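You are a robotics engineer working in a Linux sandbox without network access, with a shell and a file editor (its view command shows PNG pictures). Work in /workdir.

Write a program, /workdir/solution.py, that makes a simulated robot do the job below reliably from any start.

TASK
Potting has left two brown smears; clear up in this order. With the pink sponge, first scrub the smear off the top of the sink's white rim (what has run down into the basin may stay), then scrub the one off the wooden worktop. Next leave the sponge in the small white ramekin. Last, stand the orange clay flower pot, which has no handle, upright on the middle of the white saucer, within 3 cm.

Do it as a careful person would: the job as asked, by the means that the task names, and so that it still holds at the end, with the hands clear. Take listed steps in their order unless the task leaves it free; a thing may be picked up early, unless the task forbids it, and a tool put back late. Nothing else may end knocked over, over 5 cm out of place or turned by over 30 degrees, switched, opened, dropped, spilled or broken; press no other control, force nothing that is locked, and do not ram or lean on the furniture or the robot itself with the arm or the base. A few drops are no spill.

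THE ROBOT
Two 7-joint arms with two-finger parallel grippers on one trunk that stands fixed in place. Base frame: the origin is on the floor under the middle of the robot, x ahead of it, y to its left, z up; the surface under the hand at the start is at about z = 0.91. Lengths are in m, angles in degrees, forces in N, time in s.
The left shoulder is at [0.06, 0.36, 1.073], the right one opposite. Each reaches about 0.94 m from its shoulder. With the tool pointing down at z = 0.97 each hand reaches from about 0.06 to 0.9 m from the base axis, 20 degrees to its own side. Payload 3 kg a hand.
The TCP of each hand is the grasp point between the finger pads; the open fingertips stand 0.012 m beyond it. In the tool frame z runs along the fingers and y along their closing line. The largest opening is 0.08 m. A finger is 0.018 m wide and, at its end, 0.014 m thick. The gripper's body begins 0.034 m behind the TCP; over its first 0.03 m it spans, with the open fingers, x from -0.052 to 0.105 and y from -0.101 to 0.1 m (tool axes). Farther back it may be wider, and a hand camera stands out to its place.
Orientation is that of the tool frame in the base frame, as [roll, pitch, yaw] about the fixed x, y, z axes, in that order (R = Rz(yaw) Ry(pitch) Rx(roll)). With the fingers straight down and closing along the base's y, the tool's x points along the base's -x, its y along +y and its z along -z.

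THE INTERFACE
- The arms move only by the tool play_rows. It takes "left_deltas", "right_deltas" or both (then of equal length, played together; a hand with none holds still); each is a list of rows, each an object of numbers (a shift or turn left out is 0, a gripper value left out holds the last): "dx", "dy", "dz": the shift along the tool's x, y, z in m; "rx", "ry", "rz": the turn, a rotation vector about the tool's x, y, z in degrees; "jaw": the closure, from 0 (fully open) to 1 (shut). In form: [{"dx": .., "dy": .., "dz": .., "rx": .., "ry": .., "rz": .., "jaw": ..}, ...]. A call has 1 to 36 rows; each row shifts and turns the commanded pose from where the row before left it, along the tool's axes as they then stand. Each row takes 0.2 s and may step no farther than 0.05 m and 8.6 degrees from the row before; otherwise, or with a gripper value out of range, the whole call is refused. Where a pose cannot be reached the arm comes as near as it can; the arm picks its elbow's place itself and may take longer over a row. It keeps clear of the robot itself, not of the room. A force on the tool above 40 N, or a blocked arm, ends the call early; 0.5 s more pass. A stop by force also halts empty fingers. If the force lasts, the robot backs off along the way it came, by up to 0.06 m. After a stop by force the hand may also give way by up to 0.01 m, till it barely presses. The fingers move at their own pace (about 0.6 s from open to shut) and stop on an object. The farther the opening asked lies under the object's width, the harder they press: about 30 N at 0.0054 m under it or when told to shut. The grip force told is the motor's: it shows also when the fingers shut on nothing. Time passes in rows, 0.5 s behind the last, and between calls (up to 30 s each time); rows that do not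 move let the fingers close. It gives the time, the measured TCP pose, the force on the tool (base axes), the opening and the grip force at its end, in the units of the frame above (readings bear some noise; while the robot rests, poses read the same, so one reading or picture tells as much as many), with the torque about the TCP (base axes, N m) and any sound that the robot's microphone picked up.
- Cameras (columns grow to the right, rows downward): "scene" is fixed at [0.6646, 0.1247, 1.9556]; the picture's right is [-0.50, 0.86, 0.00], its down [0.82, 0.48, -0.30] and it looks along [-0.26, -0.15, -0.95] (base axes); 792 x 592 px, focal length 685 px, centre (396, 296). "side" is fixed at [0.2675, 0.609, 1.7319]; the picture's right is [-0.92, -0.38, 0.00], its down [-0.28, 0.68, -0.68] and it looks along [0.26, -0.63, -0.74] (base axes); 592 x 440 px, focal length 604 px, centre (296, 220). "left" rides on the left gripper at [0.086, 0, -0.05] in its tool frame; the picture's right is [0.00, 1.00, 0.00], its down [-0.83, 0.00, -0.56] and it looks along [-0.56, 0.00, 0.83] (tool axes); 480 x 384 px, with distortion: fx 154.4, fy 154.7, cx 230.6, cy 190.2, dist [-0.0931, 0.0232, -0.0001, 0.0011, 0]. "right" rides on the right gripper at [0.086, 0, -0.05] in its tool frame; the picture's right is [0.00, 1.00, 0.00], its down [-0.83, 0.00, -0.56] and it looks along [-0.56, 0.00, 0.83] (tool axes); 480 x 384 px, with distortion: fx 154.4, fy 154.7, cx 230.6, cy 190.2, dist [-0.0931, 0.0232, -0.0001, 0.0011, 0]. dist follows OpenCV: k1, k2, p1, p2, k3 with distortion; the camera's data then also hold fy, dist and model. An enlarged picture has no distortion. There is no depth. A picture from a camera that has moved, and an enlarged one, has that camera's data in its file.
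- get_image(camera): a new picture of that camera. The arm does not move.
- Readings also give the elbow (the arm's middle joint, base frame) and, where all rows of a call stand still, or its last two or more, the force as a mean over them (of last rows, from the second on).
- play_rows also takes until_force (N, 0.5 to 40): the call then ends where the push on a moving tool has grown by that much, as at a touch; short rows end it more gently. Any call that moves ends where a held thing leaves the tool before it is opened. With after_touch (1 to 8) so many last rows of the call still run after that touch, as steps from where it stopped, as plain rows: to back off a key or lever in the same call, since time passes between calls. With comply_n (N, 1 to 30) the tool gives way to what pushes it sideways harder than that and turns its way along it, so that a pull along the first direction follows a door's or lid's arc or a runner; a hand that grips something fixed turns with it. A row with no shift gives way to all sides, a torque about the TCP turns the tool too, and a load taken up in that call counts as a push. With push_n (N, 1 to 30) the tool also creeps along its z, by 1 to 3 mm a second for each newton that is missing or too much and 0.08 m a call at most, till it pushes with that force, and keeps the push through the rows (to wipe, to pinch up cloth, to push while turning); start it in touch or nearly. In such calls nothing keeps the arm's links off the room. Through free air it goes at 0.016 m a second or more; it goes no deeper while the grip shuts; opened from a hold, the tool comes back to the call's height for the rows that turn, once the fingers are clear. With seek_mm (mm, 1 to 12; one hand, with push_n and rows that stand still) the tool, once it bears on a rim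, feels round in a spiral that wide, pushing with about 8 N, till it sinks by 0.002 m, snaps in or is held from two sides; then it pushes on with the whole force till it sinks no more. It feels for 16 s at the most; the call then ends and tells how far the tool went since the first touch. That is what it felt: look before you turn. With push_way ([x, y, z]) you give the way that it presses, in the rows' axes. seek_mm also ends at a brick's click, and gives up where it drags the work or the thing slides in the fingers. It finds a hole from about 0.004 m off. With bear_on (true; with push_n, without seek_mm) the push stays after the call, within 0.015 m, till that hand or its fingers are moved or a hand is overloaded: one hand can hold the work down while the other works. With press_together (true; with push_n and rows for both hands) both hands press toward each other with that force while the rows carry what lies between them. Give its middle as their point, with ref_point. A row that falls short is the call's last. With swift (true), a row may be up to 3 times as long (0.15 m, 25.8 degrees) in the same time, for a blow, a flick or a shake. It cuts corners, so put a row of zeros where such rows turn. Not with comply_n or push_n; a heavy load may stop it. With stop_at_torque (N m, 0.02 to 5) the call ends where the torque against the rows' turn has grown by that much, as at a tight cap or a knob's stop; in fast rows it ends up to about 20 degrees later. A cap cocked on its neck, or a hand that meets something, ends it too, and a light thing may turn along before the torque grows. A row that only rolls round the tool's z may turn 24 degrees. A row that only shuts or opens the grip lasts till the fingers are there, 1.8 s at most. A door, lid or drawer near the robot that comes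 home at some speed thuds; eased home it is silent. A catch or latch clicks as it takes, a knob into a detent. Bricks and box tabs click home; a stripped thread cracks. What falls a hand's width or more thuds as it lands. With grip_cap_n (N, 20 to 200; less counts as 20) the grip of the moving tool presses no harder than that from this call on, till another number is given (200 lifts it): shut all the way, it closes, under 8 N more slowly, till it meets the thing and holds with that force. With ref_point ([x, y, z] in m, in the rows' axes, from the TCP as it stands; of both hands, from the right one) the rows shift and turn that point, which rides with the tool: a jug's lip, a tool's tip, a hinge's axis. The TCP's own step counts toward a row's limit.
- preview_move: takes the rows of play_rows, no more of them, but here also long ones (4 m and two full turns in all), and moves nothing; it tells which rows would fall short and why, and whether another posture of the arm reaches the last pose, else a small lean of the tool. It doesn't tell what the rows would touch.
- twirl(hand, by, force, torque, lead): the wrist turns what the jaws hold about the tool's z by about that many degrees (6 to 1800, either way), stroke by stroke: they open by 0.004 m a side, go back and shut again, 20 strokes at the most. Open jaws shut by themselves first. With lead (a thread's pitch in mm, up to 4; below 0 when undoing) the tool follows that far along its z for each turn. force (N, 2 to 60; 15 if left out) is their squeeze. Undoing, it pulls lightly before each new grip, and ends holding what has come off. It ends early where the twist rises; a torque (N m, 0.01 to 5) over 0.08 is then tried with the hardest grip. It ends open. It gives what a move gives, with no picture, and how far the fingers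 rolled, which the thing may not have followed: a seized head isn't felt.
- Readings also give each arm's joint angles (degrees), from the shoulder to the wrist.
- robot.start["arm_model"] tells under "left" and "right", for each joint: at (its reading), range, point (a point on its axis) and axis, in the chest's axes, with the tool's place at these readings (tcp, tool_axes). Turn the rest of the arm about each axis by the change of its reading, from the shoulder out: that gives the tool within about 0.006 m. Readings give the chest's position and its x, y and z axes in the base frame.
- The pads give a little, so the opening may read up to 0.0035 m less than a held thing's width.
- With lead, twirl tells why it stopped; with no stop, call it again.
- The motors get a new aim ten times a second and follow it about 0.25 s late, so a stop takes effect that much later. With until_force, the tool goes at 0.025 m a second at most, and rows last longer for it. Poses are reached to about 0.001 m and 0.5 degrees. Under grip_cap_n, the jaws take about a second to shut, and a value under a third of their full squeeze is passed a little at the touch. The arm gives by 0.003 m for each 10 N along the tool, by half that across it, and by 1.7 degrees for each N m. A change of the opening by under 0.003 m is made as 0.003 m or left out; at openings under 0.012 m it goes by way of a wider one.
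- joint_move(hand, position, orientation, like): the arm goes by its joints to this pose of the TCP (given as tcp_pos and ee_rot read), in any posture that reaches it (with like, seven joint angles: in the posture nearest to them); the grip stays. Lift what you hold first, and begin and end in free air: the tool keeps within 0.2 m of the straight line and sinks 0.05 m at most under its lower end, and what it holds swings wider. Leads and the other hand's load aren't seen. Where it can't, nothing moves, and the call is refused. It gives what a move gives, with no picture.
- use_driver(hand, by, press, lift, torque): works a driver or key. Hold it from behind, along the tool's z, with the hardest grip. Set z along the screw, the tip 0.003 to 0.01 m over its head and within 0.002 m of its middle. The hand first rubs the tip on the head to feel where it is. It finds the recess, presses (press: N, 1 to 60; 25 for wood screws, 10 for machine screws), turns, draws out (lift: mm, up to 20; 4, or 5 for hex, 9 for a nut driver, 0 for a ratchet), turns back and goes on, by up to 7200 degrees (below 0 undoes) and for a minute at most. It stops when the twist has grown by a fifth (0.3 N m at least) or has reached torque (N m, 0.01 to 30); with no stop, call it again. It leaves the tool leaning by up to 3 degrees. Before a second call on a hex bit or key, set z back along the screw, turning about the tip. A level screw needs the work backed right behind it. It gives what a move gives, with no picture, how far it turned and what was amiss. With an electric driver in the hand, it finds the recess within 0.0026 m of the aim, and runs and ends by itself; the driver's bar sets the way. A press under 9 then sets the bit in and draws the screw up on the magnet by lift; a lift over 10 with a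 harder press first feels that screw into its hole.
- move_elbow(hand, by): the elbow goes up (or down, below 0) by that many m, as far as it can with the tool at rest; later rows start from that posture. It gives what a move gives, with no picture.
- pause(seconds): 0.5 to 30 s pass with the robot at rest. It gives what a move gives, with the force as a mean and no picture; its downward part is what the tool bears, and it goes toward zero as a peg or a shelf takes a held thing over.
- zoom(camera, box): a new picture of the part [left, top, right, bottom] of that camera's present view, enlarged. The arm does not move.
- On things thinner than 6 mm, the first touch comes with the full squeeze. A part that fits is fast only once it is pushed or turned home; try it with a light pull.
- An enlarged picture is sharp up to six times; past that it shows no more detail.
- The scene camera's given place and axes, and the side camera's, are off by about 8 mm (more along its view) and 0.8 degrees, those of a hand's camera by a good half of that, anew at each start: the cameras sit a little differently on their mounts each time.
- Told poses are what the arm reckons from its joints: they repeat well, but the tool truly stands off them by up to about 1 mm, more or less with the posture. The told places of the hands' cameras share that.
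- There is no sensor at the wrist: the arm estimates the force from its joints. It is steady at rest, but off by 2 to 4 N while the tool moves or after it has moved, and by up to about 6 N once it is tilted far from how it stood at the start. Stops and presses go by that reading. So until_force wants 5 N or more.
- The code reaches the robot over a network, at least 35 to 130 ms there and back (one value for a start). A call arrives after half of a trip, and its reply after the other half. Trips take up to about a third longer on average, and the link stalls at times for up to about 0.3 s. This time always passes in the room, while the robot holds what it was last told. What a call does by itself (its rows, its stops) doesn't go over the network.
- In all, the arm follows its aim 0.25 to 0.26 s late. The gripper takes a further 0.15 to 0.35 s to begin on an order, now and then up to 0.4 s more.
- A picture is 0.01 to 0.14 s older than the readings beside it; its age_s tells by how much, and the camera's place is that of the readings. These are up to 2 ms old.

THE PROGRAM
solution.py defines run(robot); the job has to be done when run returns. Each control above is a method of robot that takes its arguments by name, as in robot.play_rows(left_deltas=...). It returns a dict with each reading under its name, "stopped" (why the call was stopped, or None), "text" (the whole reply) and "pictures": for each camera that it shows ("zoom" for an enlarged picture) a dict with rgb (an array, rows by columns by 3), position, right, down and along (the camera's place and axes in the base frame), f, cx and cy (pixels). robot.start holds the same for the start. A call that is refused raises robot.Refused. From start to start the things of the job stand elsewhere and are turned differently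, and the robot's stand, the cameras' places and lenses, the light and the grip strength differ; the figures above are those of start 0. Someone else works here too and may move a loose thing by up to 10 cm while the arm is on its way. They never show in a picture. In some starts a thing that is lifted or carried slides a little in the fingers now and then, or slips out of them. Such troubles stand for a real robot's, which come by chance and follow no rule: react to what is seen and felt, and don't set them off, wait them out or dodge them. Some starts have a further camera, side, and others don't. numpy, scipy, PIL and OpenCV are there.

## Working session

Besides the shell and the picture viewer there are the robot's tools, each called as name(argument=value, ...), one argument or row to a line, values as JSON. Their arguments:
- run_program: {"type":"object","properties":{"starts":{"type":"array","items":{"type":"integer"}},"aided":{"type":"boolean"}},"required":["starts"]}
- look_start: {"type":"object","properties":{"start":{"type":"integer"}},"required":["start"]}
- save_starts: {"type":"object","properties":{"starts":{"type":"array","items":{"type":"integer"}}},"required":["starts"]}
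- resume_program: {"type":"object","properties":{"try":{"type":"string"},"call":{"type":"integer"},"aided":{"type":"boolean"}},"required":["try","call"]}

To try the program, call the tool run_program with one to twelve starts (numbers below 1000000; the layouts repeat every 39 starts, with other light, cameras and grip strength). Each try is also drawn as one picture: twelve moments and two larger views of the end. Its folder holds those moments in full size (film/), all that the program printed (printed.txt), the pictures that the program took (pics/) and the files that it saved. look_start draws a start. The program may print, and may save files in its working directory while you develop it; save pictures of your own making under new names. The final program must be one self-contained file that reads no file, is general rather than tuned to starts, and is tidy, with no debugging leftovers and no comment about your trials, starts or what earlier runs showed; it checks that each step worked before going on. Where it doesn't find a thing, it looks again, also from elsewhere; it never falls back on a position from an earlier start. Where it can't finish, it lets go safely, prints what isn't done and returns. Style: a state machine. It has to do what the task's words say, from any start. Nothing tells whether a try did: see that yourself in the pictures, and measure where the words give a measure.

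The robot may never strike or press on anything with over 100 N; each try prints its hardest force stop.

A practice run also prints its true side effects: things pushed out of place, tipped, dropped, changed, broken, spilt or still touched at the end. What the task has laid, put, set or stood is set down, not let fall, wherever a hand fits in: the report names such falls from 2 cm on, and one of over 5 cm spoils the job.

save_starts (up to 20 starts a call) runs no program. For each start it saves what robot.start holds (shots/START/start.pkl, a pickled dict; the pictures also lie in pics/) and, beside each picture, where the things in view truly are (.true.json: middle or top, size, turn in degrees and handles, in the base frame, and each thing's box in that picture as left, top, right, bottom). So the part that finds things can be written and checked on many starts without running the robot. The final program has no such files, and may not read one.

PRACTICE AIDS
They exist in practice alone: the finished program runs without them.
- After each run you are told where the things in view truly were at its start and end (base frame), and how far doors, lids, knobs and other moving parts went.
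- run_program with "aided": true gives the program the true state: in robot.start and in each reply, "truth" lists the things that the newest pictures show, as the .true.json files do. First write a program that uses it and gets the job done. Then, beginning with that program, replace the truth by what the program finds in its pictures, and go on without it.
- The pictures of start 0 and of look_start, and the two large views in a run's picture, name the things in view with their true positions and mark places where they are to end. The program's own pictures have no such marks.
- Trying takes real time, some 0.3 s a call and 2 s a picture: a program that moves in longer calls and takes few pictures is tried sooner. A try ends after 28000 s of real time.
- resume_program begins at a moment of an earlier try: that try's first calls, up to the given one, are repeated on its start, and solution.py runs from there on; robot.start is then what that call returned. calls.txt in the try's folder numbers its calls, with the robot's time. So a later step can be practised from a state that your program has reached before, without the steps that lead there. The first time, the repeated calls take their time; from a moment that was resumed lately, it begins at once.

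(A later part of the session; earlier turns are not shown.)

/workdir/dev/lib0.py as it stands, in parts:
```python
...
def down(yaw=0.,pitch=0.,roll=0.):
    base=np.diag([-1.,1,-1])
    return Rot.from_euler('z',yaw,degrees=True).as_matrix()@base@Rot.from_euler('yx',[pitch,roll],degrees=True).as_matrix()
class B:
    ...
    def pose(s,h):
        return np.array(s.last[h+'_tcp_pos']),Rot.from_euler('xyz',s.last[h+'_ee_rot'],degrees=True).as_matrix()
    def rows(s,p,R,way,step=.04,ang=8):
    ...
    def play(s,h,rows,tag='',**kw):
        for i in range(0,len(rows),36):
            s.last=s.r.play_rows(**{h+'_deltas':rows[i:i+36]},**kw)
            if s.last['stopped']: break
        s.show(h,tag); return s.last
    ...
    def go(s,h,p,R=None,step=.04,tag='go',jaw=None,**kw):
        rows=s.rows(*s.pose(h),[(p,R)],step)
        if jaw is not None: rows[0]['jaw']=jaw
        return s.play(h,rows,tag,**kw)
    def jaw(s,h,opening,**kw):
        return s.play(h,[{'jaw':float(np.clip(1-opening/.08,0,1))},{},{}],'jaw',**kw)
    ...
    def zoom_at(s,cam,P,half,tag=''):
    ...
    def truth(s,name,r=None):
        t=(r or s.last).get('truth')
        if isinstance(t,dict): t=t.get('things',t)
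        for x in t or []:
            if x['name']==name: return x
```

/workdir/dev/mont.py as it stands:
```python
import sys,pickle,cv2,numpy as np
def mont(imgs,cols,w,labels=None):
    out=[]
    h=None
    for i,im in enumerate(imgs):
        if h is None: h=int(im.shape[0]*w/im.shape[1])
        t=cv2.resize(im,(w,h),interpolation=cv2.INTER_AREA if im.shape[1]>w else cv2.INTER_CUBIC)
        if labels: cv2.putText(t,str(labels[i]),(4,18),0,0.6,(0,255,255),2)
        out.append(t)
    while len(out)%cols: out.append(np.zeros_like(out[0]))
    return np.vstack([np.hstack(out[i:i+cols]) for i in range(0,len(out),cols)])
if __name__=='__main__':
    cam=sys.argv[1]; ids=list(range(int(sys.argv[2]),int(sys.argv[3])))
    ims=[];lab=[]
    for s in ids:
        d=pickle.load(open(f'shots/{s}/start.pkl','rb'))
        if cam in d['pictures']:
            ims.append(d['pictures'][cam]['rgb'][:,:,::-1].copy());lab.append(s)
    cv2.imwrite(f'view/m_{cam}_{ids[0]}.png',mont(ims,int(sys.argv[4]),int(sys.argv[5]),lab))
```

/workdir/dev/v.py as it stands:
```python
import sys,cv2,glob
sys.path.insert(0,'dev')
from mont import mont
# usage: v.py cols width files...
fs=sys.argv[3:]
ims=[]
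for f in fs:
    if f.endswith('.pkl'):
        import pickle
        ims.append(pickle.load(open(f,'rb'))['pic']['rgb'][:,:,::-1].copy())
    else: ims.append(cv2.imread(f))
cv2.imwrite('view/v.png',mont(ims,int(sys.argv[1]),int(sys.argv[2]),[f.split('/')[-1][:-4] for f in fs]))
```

run_program(
  starts=[0],
  aided=true,
)

```text
start 0: the program ran to its end; ended at 58 s after 44 calls; force stops 0; side effects: sponge is still touched; picture: runs/004_start0/film.png
truly, at the start (base frame, m): pink sponge middle [0.43, 0.03, 0.923]; ramekin middle [0.533, -0.02, 0.933], turned 178.0 degrees; flower pot middle [0.53, -0.12, 0.95], turned -90.0 degrees; saucer middle [0.765, -0.041, 0.92], turned 99.0 degrees; kettle lid middle [0.655, -0.287, 1.125], turned to -0.0 degrees (shut 0.0, open 82.0); kettle middle [0.645, -0.313, 1.024], turned -110.0 degrees; tap spout middle [0.762, 0.395, 1.175], turned to 0.0 degrees (shut -50.0, open 50.0); kettle switch middle [0.546, -0.302, 0.948], turned to 0.0 degrees (shut 0.0, open 14.0); kettle base middle [0.656, -0.283, 0.921], turned -110.0 degrees; red mug middle [0.406, -0.348, 0.956], turned -70.0 degrees; long spoon middle [0.41, -0.23, 0.913], turned -82.0 degrees; kettle plug middle [0.871, -0.4, 1.114], turned -90.0 degrees; kettle socket switch middle [0.879, -0.426, 1.149], turned to 9.0 degrees (shut -9.0, open 9.0); cold tap middle [0.83, 0.324, 0.97], turned to 0.0 degrees (shut 0.0, open 90.0); kettle cord middle [0.837, -0.381, 0.963]; salad spinner lid middle [0.438, -0.59, 1.051], turned to -0.0 degrees (shut 0.0, open 100.0)
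truly, at the end (base frame, m): pink sponge middle [0.4, 0.114, 1.009]; ramekin middle [0.533, -0.02, 0.933], turned 178.0 degrees; flower pot middle [0.53, -0.12, 0.95], turned -90.0 degrees; saucer middle [0.765, -0.041, 0.92], turned 99.0 degrees; long spoon middle [0.41, -0.23, 0.913], turned -82.0 degrees; red mug middle [0.406, -0.348, 0.956], turned -70.0 degrees; kettle switch middle [0.546, -0.302, 0.948], turned to 0.0 degrees (shut 0.0, open 14.0); kettle middle [0.645, -0.313, 1.024], turned -110.0 degrees; kettle lid middle [0.655, -0.287, 1.125], turned to -0.0 degrees (shut 0.0, open 82.0); kettle base middle [0.656, -0.283, 0.921], turned -110.0 degrees; salad spinner lid middle [0.438, -0.59, 1.051], turned to -0.0 degrees (shut 0.0, open 100.0); salad spinner basket middle [0.44, -0.59, 0.968], turned to -0.0 degrees (shut 0.0, open 360.0); salad spinner middle [0.446, -0.599, 0.98], turned -90.0 degrees; sink plug middle [0.83, 0.17, 0.947], turned -90.0 degrees
truly, parts that move: kettle lid turns from 0 (shut) to 82 (open) degrees: -0 at the start, -0 to -0 on the way, -0 at the end; tap spout turns from -50 (shut) to 50 (open) degrees: 0 at the start, 0 to 0 on the way, 0 at the end; kettle switch turns from 0 (shut) to 14 (open) degrees: 0 at the start, 0 to 0 on the way, 0 at the end; kettle socket switch turns from -9 (shut) to 9 (open) degrees: 9 at the start, 9 to 9 on the way, 9 at the end; cold tap turns from 0 (shut) to 90 (open) degrees: 0 at the start, 0 to 0 on the way, 0 at the end; salad spinner lid turns from 0 (shut) to 100 (open) degrees: -0 at the start, -0 to -0 on the way, -0 at the end; salad spinner basket turns from 0 (shut) to 360 (open) degrees: -0 at the start, -0 to -0 on the way, -0 at the end
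1138, 0.9649] [-179.9, 0.1, 90.0] F [-0.2, 0.4, 0.8] M [-0.22, 0.0, -0.06] op 0.0293 5.0  
go left t 39.1 [0.3997, 0.114, 0.9524] [-179.9, 0.1, 90.0] F [-0.3, 0.0, 3.8] M [-0.15, 0.0, -0.05] op 0.0293 5.2  
scrub left t 42.9 [0.3999, 0.1139, 0.9451] [-179.8, 0.1, 90.0] F [-4.8, -0.1, 7.4] M [-0.21, 0.08, -0.02] op 0.0295 6.2  
ht_grip_force: 0.0
right_joint angles: [36.2, -55.0, -15.3, 171.7, 8.5, 46.2, -54.5]
right_elbow: [-0.0989, -0.504, 1.3191]
left joints allow a turn about the tool's z of: [160.0, -180.0]
chest position: [-0.0004, -0.0001, 1.073]
chest axes: [[1.0, 0.0, 0.0003], [0.0, 1.0, 0.0], [-0.0003, 0.0, 1.0]]
go left t 44.0 [0.3996, 0.1141, 0.9871] [179.8, -0.2, 90.1] F [0.4, -0.1, -0.6] M [-0.06, 0.01, -0.08] op 0.0293 4.8  
go left t 45.0 [0.4003, 0.1603, 1.0192] [179.8, -0.1, 90.0] F [0.6, -0.1, 0.4] M [-0.13, 0.32, -0.06] op 0.0293 4.6  
pic 5 after_zleft zoom
{'name': 'pink sponge', 'centre': [0.4, 0.16, 1.007], 'corners': [[0.425, 0.13, 0.999], [0.424, 0.192, 1.01], [0.377, 0.192, 1.009], [0.376, 0.13, 1.0]], 'top_z': 1.021}
go left t 46.5 [0.3995, 0.1135, 0.9658] [-180.0, 0.4, 90.1] F [0.5, -0.1, -0.8] M [-0.04, 0.08, -0.25] op 0.0293 4.9  
go left t 47.9 [0.4006, 0.1138, 0.9528] [-179.7, -0.1, 90.1] F [0.3, 0.1, 1.7] M [-0.2, 0.13, -0.06] op 0.0293 4.8  
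scrub left t 51.6 [0.3995, 0.114, 0.9432] [179.9, -0.2, 89.6] F [-2.6, 0.3, 6.7] M [-0.24, 0.29, 0.0] op 0.0295 5.3  
ht_grip_force: 0.1
right_joint angles: [36.2, -55.1, -15.3, 171.7, 8.5, 46.2, -54.5]
right_elbow: [-0.0989, -0.504, 1.3191]
left joints allow a turn about the tool's z of: [160.0, -180.0]
chest position: [-0.0003, -0.0001, 1.073]
chest axes: [[1.0, 0.0, 0.0002], [0.0, 1.0, 0.0], [-0.0002, 0.0, 1.0]]
go left t 52.8 [0.3998, 0.1143, 0.987] [179.8, -0.2, 90.1] F [-0.5, 0.6, -0.6] M [-0.09, -0.03, -0.06] op 0.0293 4.8  
go left t 53.9 [0.3999, 0.1602, 1.0206] [-179.9, 0.3, 90.0] F [0.0, 0.3, 1.0] M [-0.19, 0.0, -0.03] op 0.0293 4.7  
pic 6 after_zleft zoom
{'name': 'pink sponge', 'centre': [0.4, 0.16, 1.009], 'corners': [[0.424, 0.13, 1.001], [0.423, 0.192, 1.011], [0.376, 0.192, 1.011], [0.375, 0.13, 1.002]], 'top_z': 1.022}
go left t 55.4 [0.3999, 0.1134, 0.9645] [-179.9, 0.2, 90.0] F [-0.2, 1.0, 0.4] M [-0.22, 0.03, 0.09] op 0.0293 4.7  
go left t 56.8 [0.3998, 0.1149, 0.9528] [179.8, -0.1, 90.0] F [-0.7, -0.2, 1.4] M [-0.16, 0.1, -0.04] op 0.0293 4.8  
go left t 58.1 [0.4002, 0.1136, 1.0201] [-180.0, -0.1, 90.0] F [0.0, 1.4, 0.1] M [-0.29, -0.03, -0.21] op 0.0293 5.0
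```

```bash
cd /workdir; grep -E "^(jaw|rest|scrub|\{)" runs/004_start0/printed.txt | cut -c1-230; python3 dev/v.py 3 600 runs/004_start0/p0*.pkl
```

```text
jaw left t 11.5 [0.4308, 0.0296, 0.9333] [180.0, 0.1, 90.1] F [-0.8, -0.4, 1.4] M [-0.14, -0.05, -0.09] op 0.0442 1.2  
jaw left t 13.1 [0.4308, 0.0296, 0.9335] [180.0, 0.1, 90.1] F [-0.9, -0.4, 2.1] M [-0.14, -0.06, -0.08] op 0.041 2.8  
jaw left t 14.0 [0.4307, 0.0296, 0.9337] [180.0, 0.1, 90.0] F [-1.1, -0.3, 2.3] M [-0.14, -0.08, -0.07] op 0.0362 3.0 STOP stopped in row 2 (left hand): the held thing left the tool; the commanded pose is now the measured one
jaw left t 15.1 [0.4308, 0.0296, 0.9341] [180.0, 0.1, 90.0] F [-0.8, -0.3, 2.4] M [-0.14, -0.04, -0.08] op 0.0338 4.2 STOP stopped in row 2 (left hand): the held thing left the tool; the commanded pose is now the measured one
jaw left t 15.9 [0.4309, 0.0295, 0.9348] [180.0, 0.1, 90.0] F [-0.8, -0.2, 2.7] M [-0.16, -0.05, -0.08] op 0.0293 4.6 STOP stopped in row 2 (left hand): the held thing left the tool; the commanded pose is now the measured one
{'name': 'pink sponge', 'centre': [0.431, 0.03, 0.923], 'corners': [[0.454, -0.001, 0.925], [0.454, 0.061, 0.925], [0.407, 0.061, 0.926], [0.407, -0.001, 0.916]], 'top_z': 0.936}
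{'name': 'pink sponge', 'centre': [0.43, 0.03, 0.977], 'corners': [[0.455, 0.0, 0.968], [0.454, 0.061, 0.968], [0.406, 0.061, 0.968], [0.406, 0.0, 0.97]], 'top_z': 0.99}
rest left t 21.6 [0.3998, 0.1139, 0.9557] [180.0, 0.1, 90.0] F [0.1, 0.6, 1.4] M [-0.13, 0.0, -0.06] op 0.0293 4.3  
rest left t 23.7 [0.3999, 0.1139, 0.9539] [180.0, 0.1, 90.0] F [-0.1, 0.9, 2.3] M [-0.17, -0.08, -0.06] op 0.0293 4.9  
rest left t 25.9 [0.4005, 0.1136, 0.9512] [179.8, -0.6, 90.1] F [-0.5, 0.5, 4.1] M [-0.19, 0.02, -0.07] op 0.0295 5.3  
rest left t 28.0 [0.4006, 0.1139, 0.9495] [179.9, 0.2, 89.6] F [-0.5, 0.8, 4.6] M [-0.22, 0.08, -0.05] op 0.0295 5.6  
rest left t 30.2 [0.3999, 0.1144, 0.9483] [179.8, 0.2, 90.1] F [0.3, 0.6, 6.5] M [-0.25, 0.14, -0.11] op 0.0295 6.0  
{'name': 'pink sponge', 'centre': [0.4, 0.114, 0.942], 'corners': [[0.424, 0.084, 0.944], [0.424, 0.146, 0.943], [0.376, 0.146, 0.943], [0.377, 0.083, 0.934]], 'top_z': 0.955}
scrub left t 34.0 [0.3984, 0.114, 0.9454] [-179.6, -0.1, 90.0] F [-3.3, -0.1, 8.8] M [-0.08, 0.1, -0.08] op 0.0297 5.6  
{'name': 'pink sponge', 'centre': [0.399, 0.16, 1.008], 'corners': [[0.424, 0.13, 0.999], [0.424, 0.191, 0.999], [0.376, 0.192, 1.01], [0.375, 0.129, 1.0]], 'top_z': 1.021}
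scrub left t 42.9 [0.3999, 0.1139, 0.9451] [-179.8, 0.1, 90.0] F [-4.8, -0.1, 7.4] M [-0.21, 0.08, -0.02] op 0.0295 6.2  
{'name': 'pink sponge', 'centre': [0.4, 0.16, 1.007], 'corners': [[0.425, 0.13, 0.999], [0.424, 0.192, 1.01], [0.377, 0.192, 1.009], [0.376, 0.13, 1.0]], 'top_z': 1.021}
scrub left t 51.6 [0.3995, 0.114, 0.9432] [179.9, -0.2, 89.6] F [-2.6, 0.3, 6.7] M [-0.24, 0.29, 0.0] op 0.0295 5.3  
{'name': 'pink sponge', 'centre': [0.4, 0.16, 1.009], 'corners': [[0.424, 0.13, 1.001], [0.423, 0.192, 1.011], [0.376, 0.192, 1.011], [0.375, 0.13, 1.002]], 'top_z': 1.022}
```

View /workdir/view/v.png

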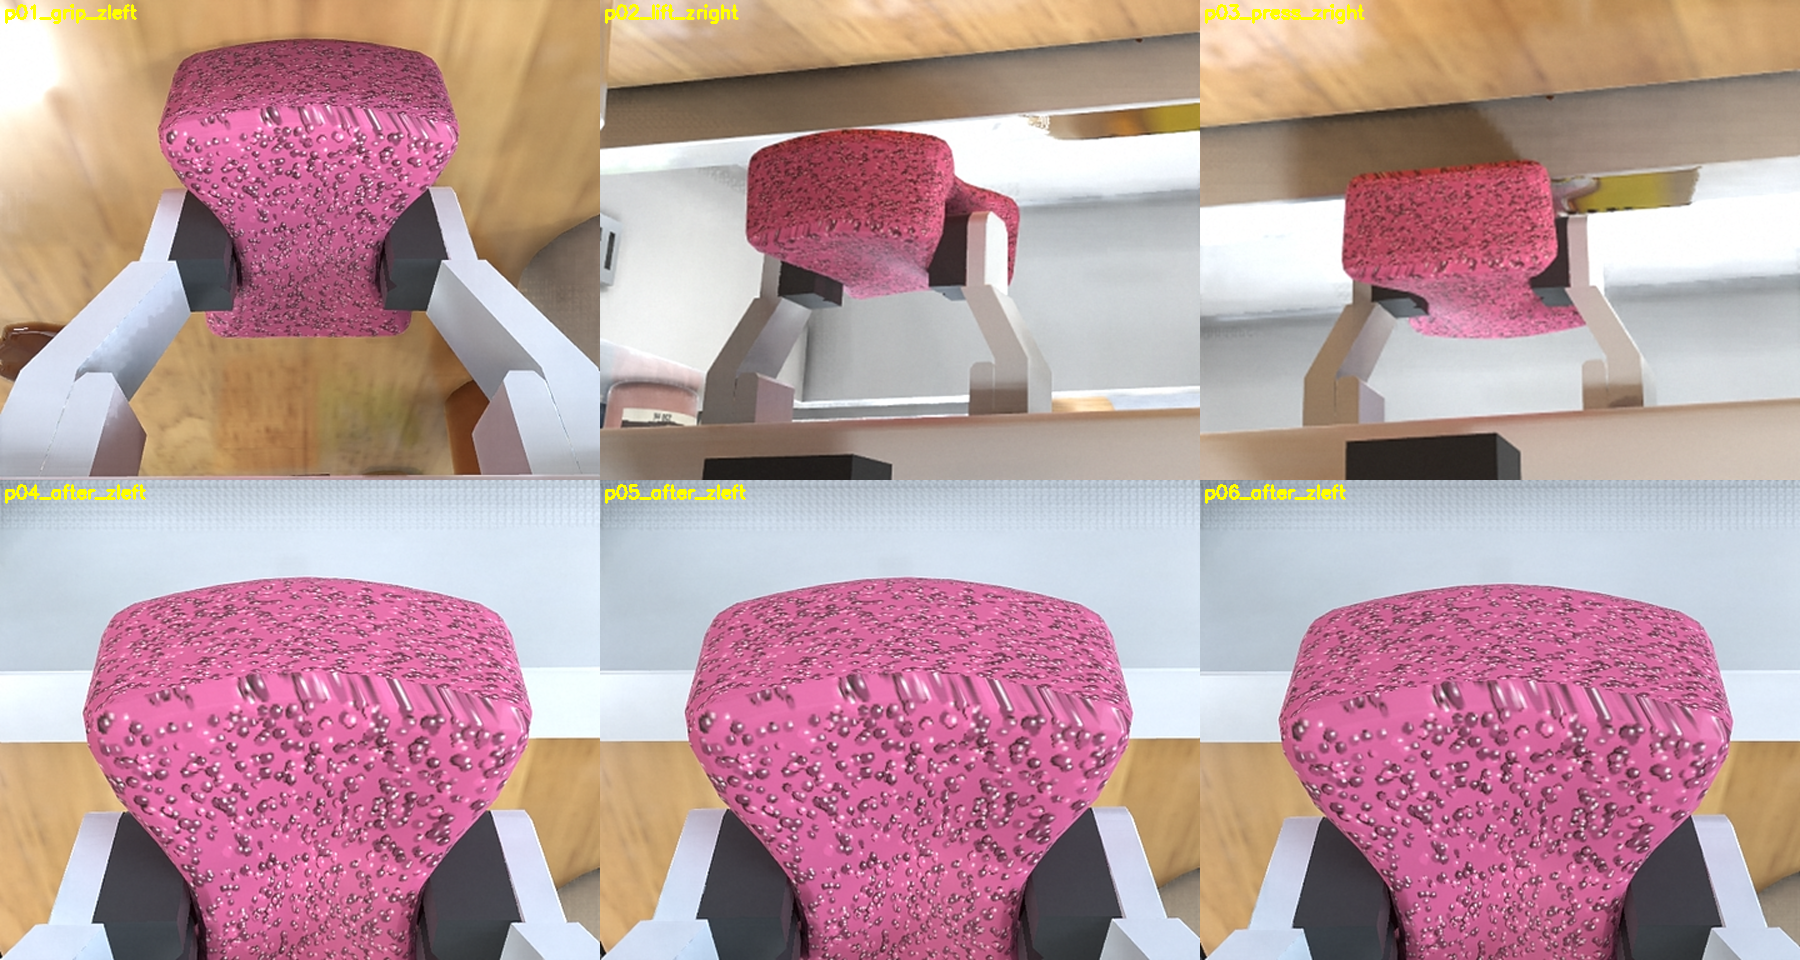

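```bash
cd /workdir; ls runs/004_start0/film; python3 -c "
import cv2;print(cv2.imread('runs/004_start0/film.png').shape)"
```

```text
00_0s.png
01_7s.png
02_13s.png
03_19s.png
04_25s.png
05_30s.png
06_30s.png
07_35s.png
08_43s.png
09_52s.png
10_57s.png
11_58s.png
(1000, 1280, 3)
```

View /workdir/runs/004_start0/film.png

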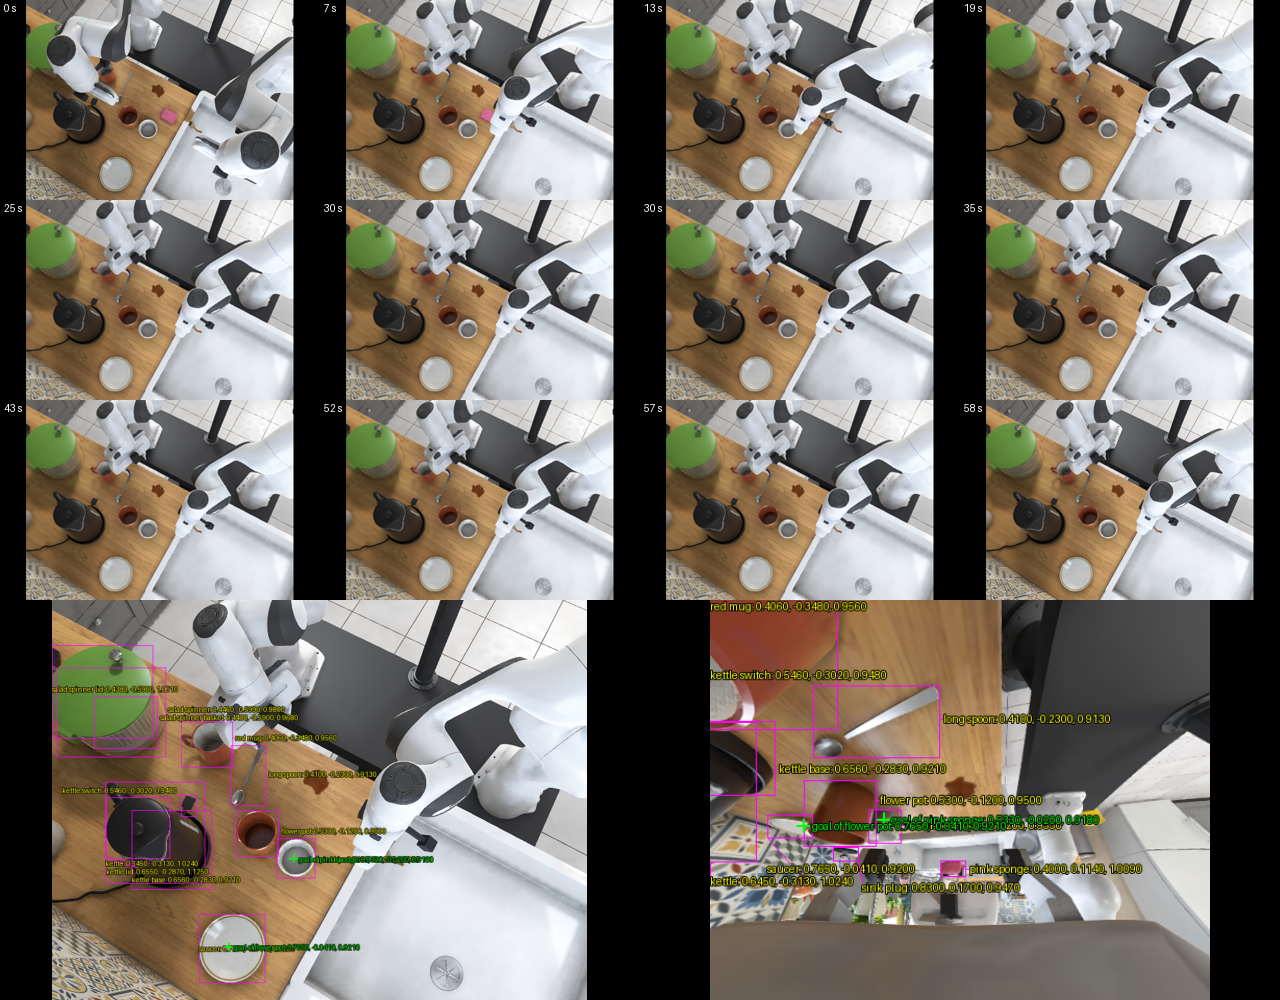

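```bash
cd /workdir; cat > dev/e3.py <<'E'
def run(robot):
    b=B(robot); h='left'
    b.go('right',[.45,-.30,1.2],down(0))
    Y=down(-90)
    b.go(h,[.43,.10,1.10],Y)
    b.go(h,[.43,.03,1.02],Y)
    b.go(h,[.43,.03,.936],Y,step=.02)
    b.jaw(h,.024); b.jaw(h,.024)
    b.go(h,[.43,.03,1.03],Y,step=.02)
    b.go(h,[.40,.04,1.03],Y)
    b.zoom_at(h,[.40,.114,.93],.09,'rim')
    for k in range(3):
        b.go(h,[.40,.114,1.0],Y)
        b.go(h,[.44,.114,.965],Y,step=.02)
        b.go(h,[.44,.114,.952],Y,step=.004); b.play(h,[{},{},{}],'rest')
        p,R=b.pose(h)
        way=[([.36,.114,p[2]],Y)]+[([.44,.114,p[2]],Y),([.36,.114,p[2]],Y)]*k
        b.play(h,b.rows(p,R,way,step=.0121),'scrub')
        b.go(h,[.36,.114,1.0],Y,step=.02)
        b.go(h,[.40,.04,1.03],Y)
        b.zoom_at(h,[.40,.114,.93],.09,'rim'); print(b.truth('pink sponge'))
    S=np.array([.335,-.075])
    b.go(h,[.335,-.15,1.03],Y)
    b.zoom_at(h,[*S,.91],.09,'top')
    for k in range(3):
        b.go(h,[.375,S[1],1.0],Y)
        b.go(h,[.375,S[1],.945],Y,step=.02)
        b.go(h,[.375,S[1],.932],Y,step=.004); b.play(h,[{},{},{}],'rest')
        p,R=b.pose(h)
        way=[([.30,S[1],p[2]],Y)]+[([.375,S[1],p[2]],Y),([.30,S[1],p[2]],Y)]*k
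        b.play(h,b.rows(p,R,way,step=.0121),'scrub')
        b.go(h,[.30,S[1],1.0],Y,step=.02)
        b.go(h,[.335,-.15,1.03],Y)
        b.zoom_at(h,[*S,.91],.09,'top'); print(b.truth('pink sponge'))
    b.go(h,[.45,-.02,1.05],Y)
    b.go('right',[.50,-.17,1.15],down(70,0))
    b.go(h,[.533,-.02,1.02],Y)
    b.zoom_at(h,[.533,-.02,.97],.07,'above')
    for z in (.985,.975,.965,.955,.948,.944):
        b.go(h,[.533,-.02,z],Y,step=.003); b.play(h,[{},{},{}],'rest')
        if z in (.975,.944): b.zoom_at(h,[.533,-.02,.94],.07,'in'); print(b.truth('pink sponge'),b.truth('ramekin'))
    b.jaw(h,.046)
    b.zoom_at(h,[.533,-.02,.94],.07,'open'); print(b.truth('pink sponge'),b.truth('ramekin'))
    b.go(h,[.533,-.02,1.0],Y,step=.005)
    b.go(h,[.533,-.08,1.06],Y)
    b.zoom_at(h,[.533,-.02,.94],.07,'out'); print(b.truth('pink sponge'),b.truth('ramekin'))
    b.go(h,[.45,.2,1.2],Y)
E
sed -i "/b.go('right',\[.50,-.17/d" dev/e3.py
cat dev/lib0.py dev/e3.py > solution.py
```

```text
(no output)
```

run_program(
  starts=[0],
  aided=true,
)

```text
start 0: the program ran to its end; ended at 116 s after 82 calls; force stops 0; side effects: sponge is still touched; picture: runs/005_start0/film.png
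truly, at the start (base frame, m): pink sponge middle [0.43, 0.03, 0.923]; ramekin middle [0.533, -0.02, 0.933], turned 178.0 degrees; flower pot middle [0.53, -0.12, 0.95], turned -90.0 degrees; saucer middle [0.765, -0.041, 0.92], turned 99.0 degrees; kettle lid middle [0.655, -0.287, 1.125], turned to -0.0 degrees (shut 0.0, open 82.0); kettle middle [0.645, -0.313, 1.024], turned -110.0 degrees; tap spout middle [0.762, 0.395, 1.175], turned to 0.0 degrees (shut -50.0, open 50.0); kettle switch middle [0.546, -0.302, 0.948], turned to 0.0 degrees (shut 0.0, open 14.0); kettle base middle [0.656, -0.283, 0.921], turned -110.0 degrees; red mug middle [0.406, -0.348, 0.956], turned -70.0 degrees; long spoon middle [0.41, -0.23, 0.913], turned -82.0 degrees; kettle plug middle [0.871, -0.4, 1.114], turned -90.0 degrees; kettle socket switch middle [0.879, -0.426, 1.149], turned to 9.0 degrees (shut -9.0, open 9.0); cold tap middle [0.83, 0.324, 0.97], turned to 0.0 degrees (shut 0.0, open 90.0); kettle cord middle [0.837, -0.381, 0.963]; salad spinner lid middle [0.438, -0.59, 1.051], turned to -0.0 degrees (shut 0.0, open 100.0)
truly, at the end (base frame, m): pink sponge middle [0.45, 0.209, 1.175]; ramekin middle [0.63, -0.024, 0.933], turned 180.0 degrees; flower pot middle [0.53, -0.12, 0.95], turned -90.0 degrees; saucer middle [0.765, -0.041, 0.92], turned 99.0 degrees; kettle lid middle [0.655, -0.287, 1.125], turned to -0.0 degrees (shut 0.0, open 82.0); red mug middle [0.406, -0.348, 0.956], turned -70.0 degrees; kettle switch middle [0.546, -0.302, 0.948], turned to 0.0 degrees (shut 0.0, open 14.0); kettle middle [0.645, -0.313, 1.024], turned -110.0 degrees; long spoon middle [0.41, -0.23, 0.913], turned -82.0 degrees; salad spinner lid middle [0.438, -0.59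, 1.051], turned to -0.0 degrees (shut 0.0, open 100.0); kettle base middle [0.656, -0.283, 0.921], turned -110.0 degrees; tap spout middle [0.762, 0.395, 1.175], turned to 0.0 degrees (shut -50.0, open 50.0); salad spinner basket middle [0.44, -0.59, 0.968], turned to -0.0 degrees (shut 0.0, open 360.0); salad spinner middle [0.446, -0.599, 0.98], turned -90.0 degrees; kettle plug middle [0.871, -0.4, 1.114], turned -90.0 degrees
truly, parts that move: kettle lid turns from 0 (shut) to 82 (open) degrees: -0 at the start, -0 to -0 on the way, -0 at the end; tap spout turns from -50 (shut) to 50 (open) degrees: 0 at the start, 0 to 0 on the way, 0 at the end; kettle switch turns from 0 (shut) to 14 (open) degrees: 0 at the start, 0 to 0 on the way, 0 at the end; kettle socket switch turns from -9 (shut) to 9 (open) degrees: 9 at the start, 9 to 9 on the way, 9 at the end; cold tap turns from 0 (shut) to 90 (open) degrees: 0 at the start, 0 to 0 on the way, 0 at the end; salad spinner lid turns from 0 (shut) to 100 (open) degrees: -0 at the start, -0 to -0 on the way, -0 at the end; salad spinner basket turns from 0 (shut) to 360 (open) degrees: -0 at the start, -0 to -0 on the way, -0 at the end
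0.0, 'tilt': 0, 'foot_top_z': [0.91, 0.955]}
go left t 98.4 [0.5327, -0.0198, 0.9652] [-180.0, 0.1, 89.9] F [0.6, 0.3, 1.2] M [-0.27, 0.0, -0.1] op 0.0235 5.2  
rest left t 99.6 [0.5326, -0.0199, 0.9653] [-180.0, 0.1, 89.9] F [0.3, 0.3, 1.1] M [-0.26, -0.04, -0.1] op 0.0235 5.0  
go left t 101.0 [0.5334, -0.0195, 0.9547] [-180.0, 0.1, 89.9] F [0.3, -0.3, 1.7] M [-0.21, 0.08, 0.11] op 0.0235 4.7  
rest left t 102.2 [0.5335, -0.0195, 0.9549] [-180.0, 0.1, 89.9] F [0.2, -0.1, 1.7] M [-0.22, 0.07, 0.12] op 0.0235 5.2  
go left t 103.3 [0.5329, -0.0198, 0.9477] [-179.8, -0.2, 90.3] F [-0.2, 0.2, 0.9] M [-0.25, 0.05, 0.07] op 0.0235 5.3  
rest left t 104.5 [0.5329, -0.02, 0.9479] [-179.9, -0.2, 90.3] F [-0.1, -0.2, 1.1] M [-0.2, 0.06, 0.07] op 0.0235 5.0  
go left t 105.5 [0.5331, -0.0199, 0.9443] [-179.9, -0.1, 89.8] F [-0.4, -0.3, 1.2] M [-0.15, 0.05, 0.11] op 0.0235 5.3  
rest left t 106.7 [0.5329, -0.0202, 0.9439] [-179.9, -0.2, 89.8] F [-0.3, -0.5, 0.9] M [-0.13, 0.09, 0.14] op 0.0235 4.4  
pic 11 in_zleft zoom
{'name': 'pink sponge', 'centre': [0.533, -0.021, 0.926], 'corners': [[0.557, -0.05, 0.917], [0.558, 0.009, 0.919], [0.508, 0.01, 0.919], [0.508, -0.05, 0.919]], 'top_z': 0.94} {'name': 'ramekin', 'centre': [0.63, -0.024, 0.933], 'size': [0.084, 0.084, 0.045], 'yaw': 180.0, 'tilt': 0, 'foot_top_z': [0.91, 0.955]}
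jaw left t 108.8 [0.5329, -0.0202, 0.9439] [-179.9, -0.2, 89.8] F [-0.1, -0.2, 1.2] M [-0.15, 0.1, 0.12] op 0.0457 0.6  
pic 12 open_zleft zoom
{'name': 'pink sponge', 'centre': [0.533, -0.021, 0.923], 'corners': [[0.556, -0.054, 0.925], [0.556, 0.012, 0.925], [0.51, 0.013, 0.925], [0.509, -0.054, 0.925]], 'top_z': 0.935} {'name': 'ramekin', 'centre': [0.63, -0.024, 0.933], 'size': [0.084, 0.084, 0.045], 'yaw': 180.0, 'tilt': 0, 'foot_top_z': [0.91, 0.955]}
go left t 111.9 [0.5328, -0.0202, 1.001] [179.9, 0.2, 90.1] F [-0.9, 0.1, -0.9] M [-0.2, 0.0, -0.08] op 0.0457 0.4  
go left t 113.2 [0.5327, -0.0804, 1.0594] [179.9, 0.1, 90.1] F [-0.2, 1.0, -0.4] M [-0.43, 0.08, 0.22] op 0.0455 0.4  
pic 13 out_zleft zoom
{'name': 'pink sponge', 'centre': [0.533, -0.067, 1.035], 'corners': [[0.556, -0.089, 1.009], [0.556, -0.045, 1.061], [0.51, -0.045, 1.061], [0.51, -0.089, 1.008]], 'top_z': 1.07} {'name': 'ramekin', 'centre': [0.63, -0.024, 0.933], 'size': [0.084, 0.084, 0.045], 'yaw': 180.0, 'tilt': 0, 'foot_top_z': [0.91, 0.955]}
go left t 115.7 [0.4506, 0.2012, 1.2002] [179.9, 0.1, 90.0] F [-0.3, -0.5, -0.6] M [-0.13, -0.01, -0.05] op 0.0455 0.5
```

```bash
cd /workdir; grep -E "^(jaw|rest|scrub|\{)" runs/005_start0/printed.txt | cut -c1-200 | head -24; python3 dev/v.py 4 480 runs/005_start0/p*.pkl
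```

```text
jaw left t 8.6 [0.4309, 0.0298, 0.9377] [180.0, 0.0, 90.4] F [0.2, 0.0, 3.1] M [-0.1, 0.0, 0.1] op 0.0238 5.7 STOP stopped in row 1 (left hand): the held thing left the tool; the commanded pose is now
jaw left t 9.8 [0.4309, 0.0298, 0.9384] [-179.9, 0.0, 90.4] F [0.3, -0.2, 2.0] M [-0.12, 0.02, 0.09] op 0.0238 5.7  
rest left t 16.9 [0.4402, 0.1131, 0.9538] [-180.0, 0.0, 89.8] F [0.2, 2.0, 5.7] M [-0.32, 0.02, 0.14] op 0.024 6.3  
scrub left t 18.9 [0.3597, 0.1137, 0.9533] [179.8, 0.0, 90.3] F [2.1, 0.1, 3.4] M [0.03, -0.04, -0.18] op 0.024 6.4  
{'name': 'pink sponge', 'centre': [0.399, 0.039, 1.011], 'corners': [[0.424, 0.009, 1.003], [0.424, 0.069, 1.004], [0.375, 0.069, 1.004], [0.375, 0.009, 1.005]], 'top_z': 1.025}
rest left t 26.2 [0.4404, 0.1134, 0.9546] [179.4, 0.1, 89.8] F [-0.3, 0.0, 4.5] M [-0.1, 0.11, 0.1] op 0.024 6.0  
scrub left t 31.0 [0.3603, 0.1143, 0.9541] [-179.8, 0.0, 90.0] F [1.2, 0.5, 5.4] M [-0.28, -0.14, -0.1] op 0.024 6.3  
{'name': 'pink sponge', 'centre': [0.4, 0.04, 1.012], 'corners': [[0.425, 0.01, 1.004], [0.425, 0.07, 1.005], [0.375, 0.07, 1.005], [0.375, 0.01, 1.005]], 'top_z': 1.026}
rest left t 38.4 [0.4409, 0.1134, 0.9548] [179.9, 0.0, 90.0] F [-0.8, 1.2, 4.7] M [-0.13, 0.1, 0.1] op 0.024 6.9  
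scrub left t 45.9 [0.3595, 0.1147, 0.9541] [179.8, 0.0, 90.0] F [1.8, -0.8, 3.6] M [-0.03, -0.06, -0.05] op 0.024 6.0  
{'name': 'pink sponge', 'centre': [0.4, 0.04, 1.012], 'corners': [[0.425, 0.01, 1.004], [0.425, 0.07, 1.005], [0.375, 0.07, 1.005], [0.375, 0.01, 1.005]], 'top_z': 1.026}
rest left t 55.2 [0.3747, -0.0745, 0.9344] [-180.0, 0.1, 90.1] F [0.2, 1.1, 7.0] M [-0.13, -0.02, 0.03] op 0.024 6.1  
scrub left t 57.2 [0.3018, -0.0752, 0.9333] [179.7, 0.2, 90.2] F [2.5, 0.1, 3.8] M [-0.01, 0.02, 0.01] op 0.024 6.6  
{'name': 'pink sponge', 'centre': [0.334, -0.151, 1.012], 'corners': [[0.359, -0.18, 1.003], [0.36, -0.121, 1.004], [0.31, -0.12, 1.004], [0.31, -0.18, 1.004]], 'top_z': 1.025}
rest left t 64.8 [0.3752, -0.0749, 0.9336] [179.8, 0.1, 89.9] F [-0.9, 0.7, 6.3] M [-0.14, -0.14, 0.04] op 0.024 6.5  
scrub left t 69.5 [0.3007, -0.0747, 0.9337] [179.6, 0.2, 89.9] F [2.6, -0.2, 3.7] M [-0.13, -0.07, -0.05] op 0.024 6.4  
{'name': 'pink sponge', 'centre': [0.335, -0.15, 1.011], 'corners': [[0.36, -0.18, 1.003], [0.36, -0.12, 1.004], [0.311, -0.12, 1.004], [0.311, -0.18, 1.004]], 'top_z': 1.025}
rest left t 77.1 [0.375, -0.075, 0.9338] [179.9, 0.1, 89.9] F [0.8, -0.1, 5.3] M [-0.27, 0.1, 0.0] op 0.024 6.4  
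scrub left t 84.7 [0.3022, -0.0747, 0.9331] [179.7, -0.1, 90.0] F [3.2, 0.5, 3.4] M [-0.06, 0.15, -0.05] op 0.024 6.2  
{'name': 'pink sponge', 'centre': [0.334, -0.15, 1.011], 'corners': [[0.359, -0.18, 1.003], [0.359, -0.12, 1.004], [0.31, -0.12, 1.004], [0.31, -0.18, 1.004]], 'top_z': 1.025}
rest left t 94.4 [0.534, -0.0197, 0.9852] [180.0, 0.1, 90.4] F [-0.5, -0.3, 0.6] M [-0.14, -0.17, 0.03] op 0.0235 5.4  
rest left t 97.0 [0.5326, -0.0206, 0.9745] [179.6, -0.2, 89.9] F [0.4, 0.5, 0.0] M [-0.22, -0.02, 0.09] op 0.0235 4.8  
{'name': 'pink sponge', 'centre': [0.533, -0.021, 0.957], 'corners': [[0.558, -0.051, 0.948], [0.558, 0.009, 0.95], [0.508, 0.009, 0.949], [0.508, -0.051, 0.949]], 'top_z': 0.97} {'name': 'ramekin', '
rest left t 99.6 [0.5326, -0.0199, 0.9653] [-180.0, 0.1, 89.9] F [0.3, 0.3, 1.1] M [-0.26, -0.04, -0.1] op 0.0235 5.0  
```

View /workdir/view/v.png

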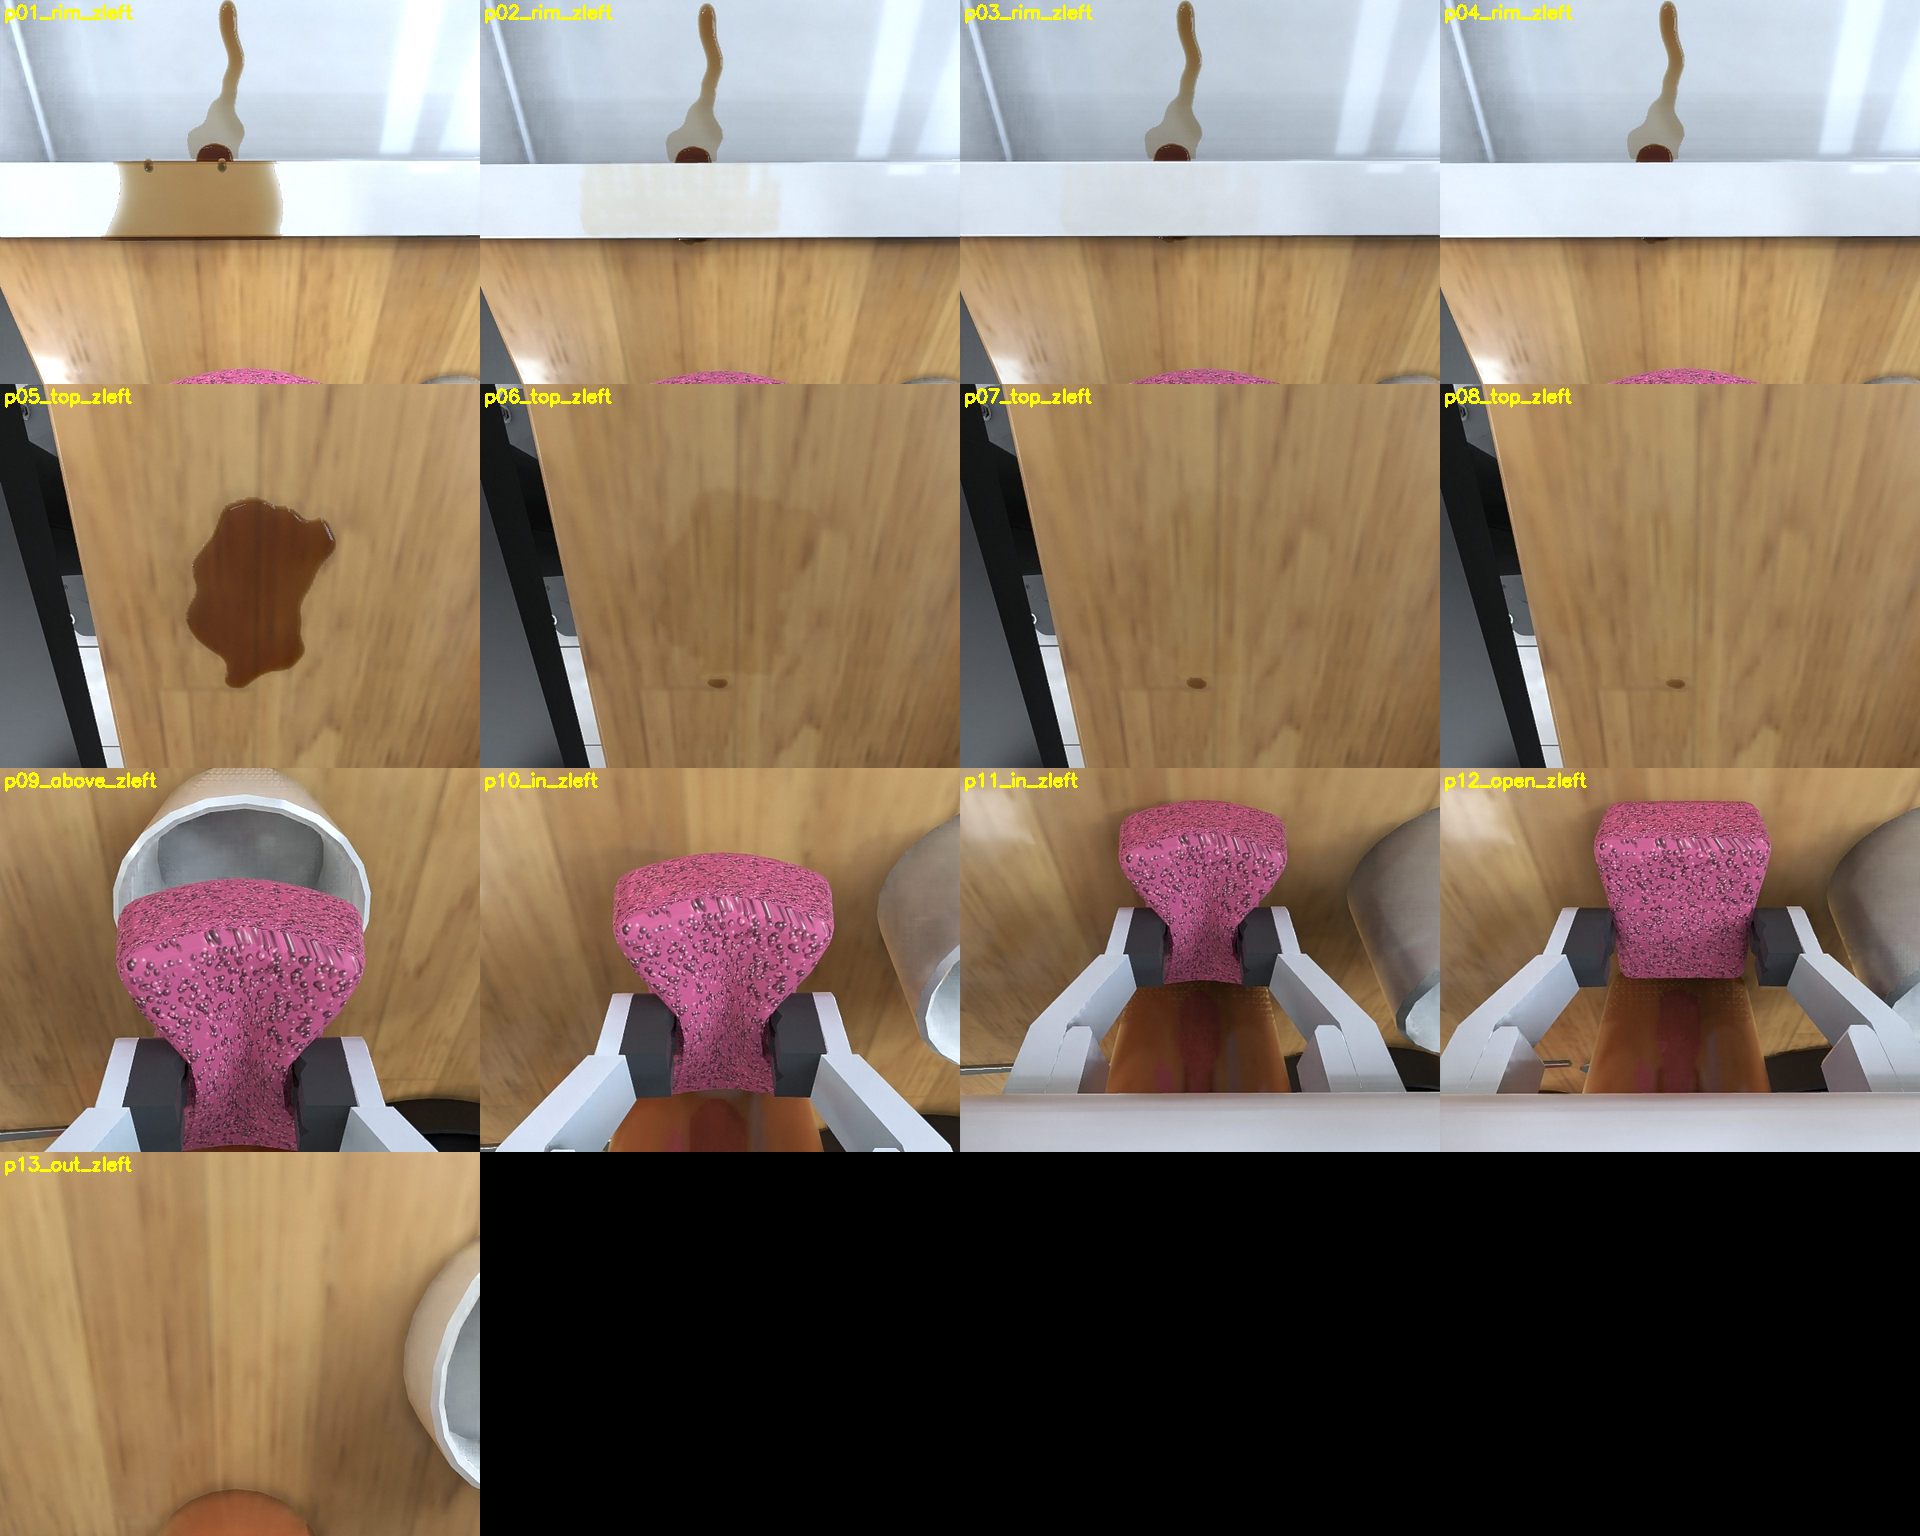

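```bash
cd /workdir; grep -n zoom runs/005_start0/calls.txt | tail -6; cat > dev/e4.py <<'E'
def run(robot):
    b=B(robot); h='left'
    b.r.start['pictures']=b.r.get_image(camera='left')['pictures']
    Y=down(-90)
    b.go(h,[.533,-.02,1.0],Y)
    X=np.array([.63,-.024])
    b.go(h,[*X,1.0],Y)
    b.go('right',[.56,-.20,1.13],down(55,0))
    for z in (.985,.975,.965,.955,.948,.944):
        b.go(h,[*X,z],Y,step=.003); b.play(h,[{},{},{}],'rest')
        if z in (.985,.965,.944): b.zoom_at(h,[*X,.95],.07,'in'); print(b.truth('pink sponge'),b.truth('ramekin'))
    b.jaw(h,.046)
    b.zoom_at(h,[*X,.95],.07,'open'); print(b.truth('pink sponge'),b.truth('ramekin'))
    b.jaw(h,.050)
    b.go(h,[*X,.96],Y,step=.003)
    b.zoom_at(h,[*X,.95],.07,'up'); print(b.truth('pink sponge'),b.truth('ramekin'))
    b.go(h,[*X,1.0],Y,step=.005)
    b.zoom_at(h,[*X,.95],.07,'up'); print(b.truth('pink sponge'),b.truth('ramekin'))
    b.go('right',[.45,-.30,1.2],down(0))
    b.go(h,[X[0],X[1]-.07,1.06],Y,jaw=0)
    b.zoom_at(h,[*X,.94],.07,'out'); print(b.truth('pink sponge'),b.truth('ramekin'))
    b.go(h,[.45,.2,1.2],Y)
E
sed -i "/b.go('right',\[.56/d" dev/e4.py
cat dev/lib0.py dev/e4.py > solution.py
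```

```text
59:59 87.4 s zoom
62:62 90.3 s zoom
67:67 97.0 s zoom
76:76 106.7 s zoom
78:78 108.9 s zoom
81:81 113.3 s zoom
```

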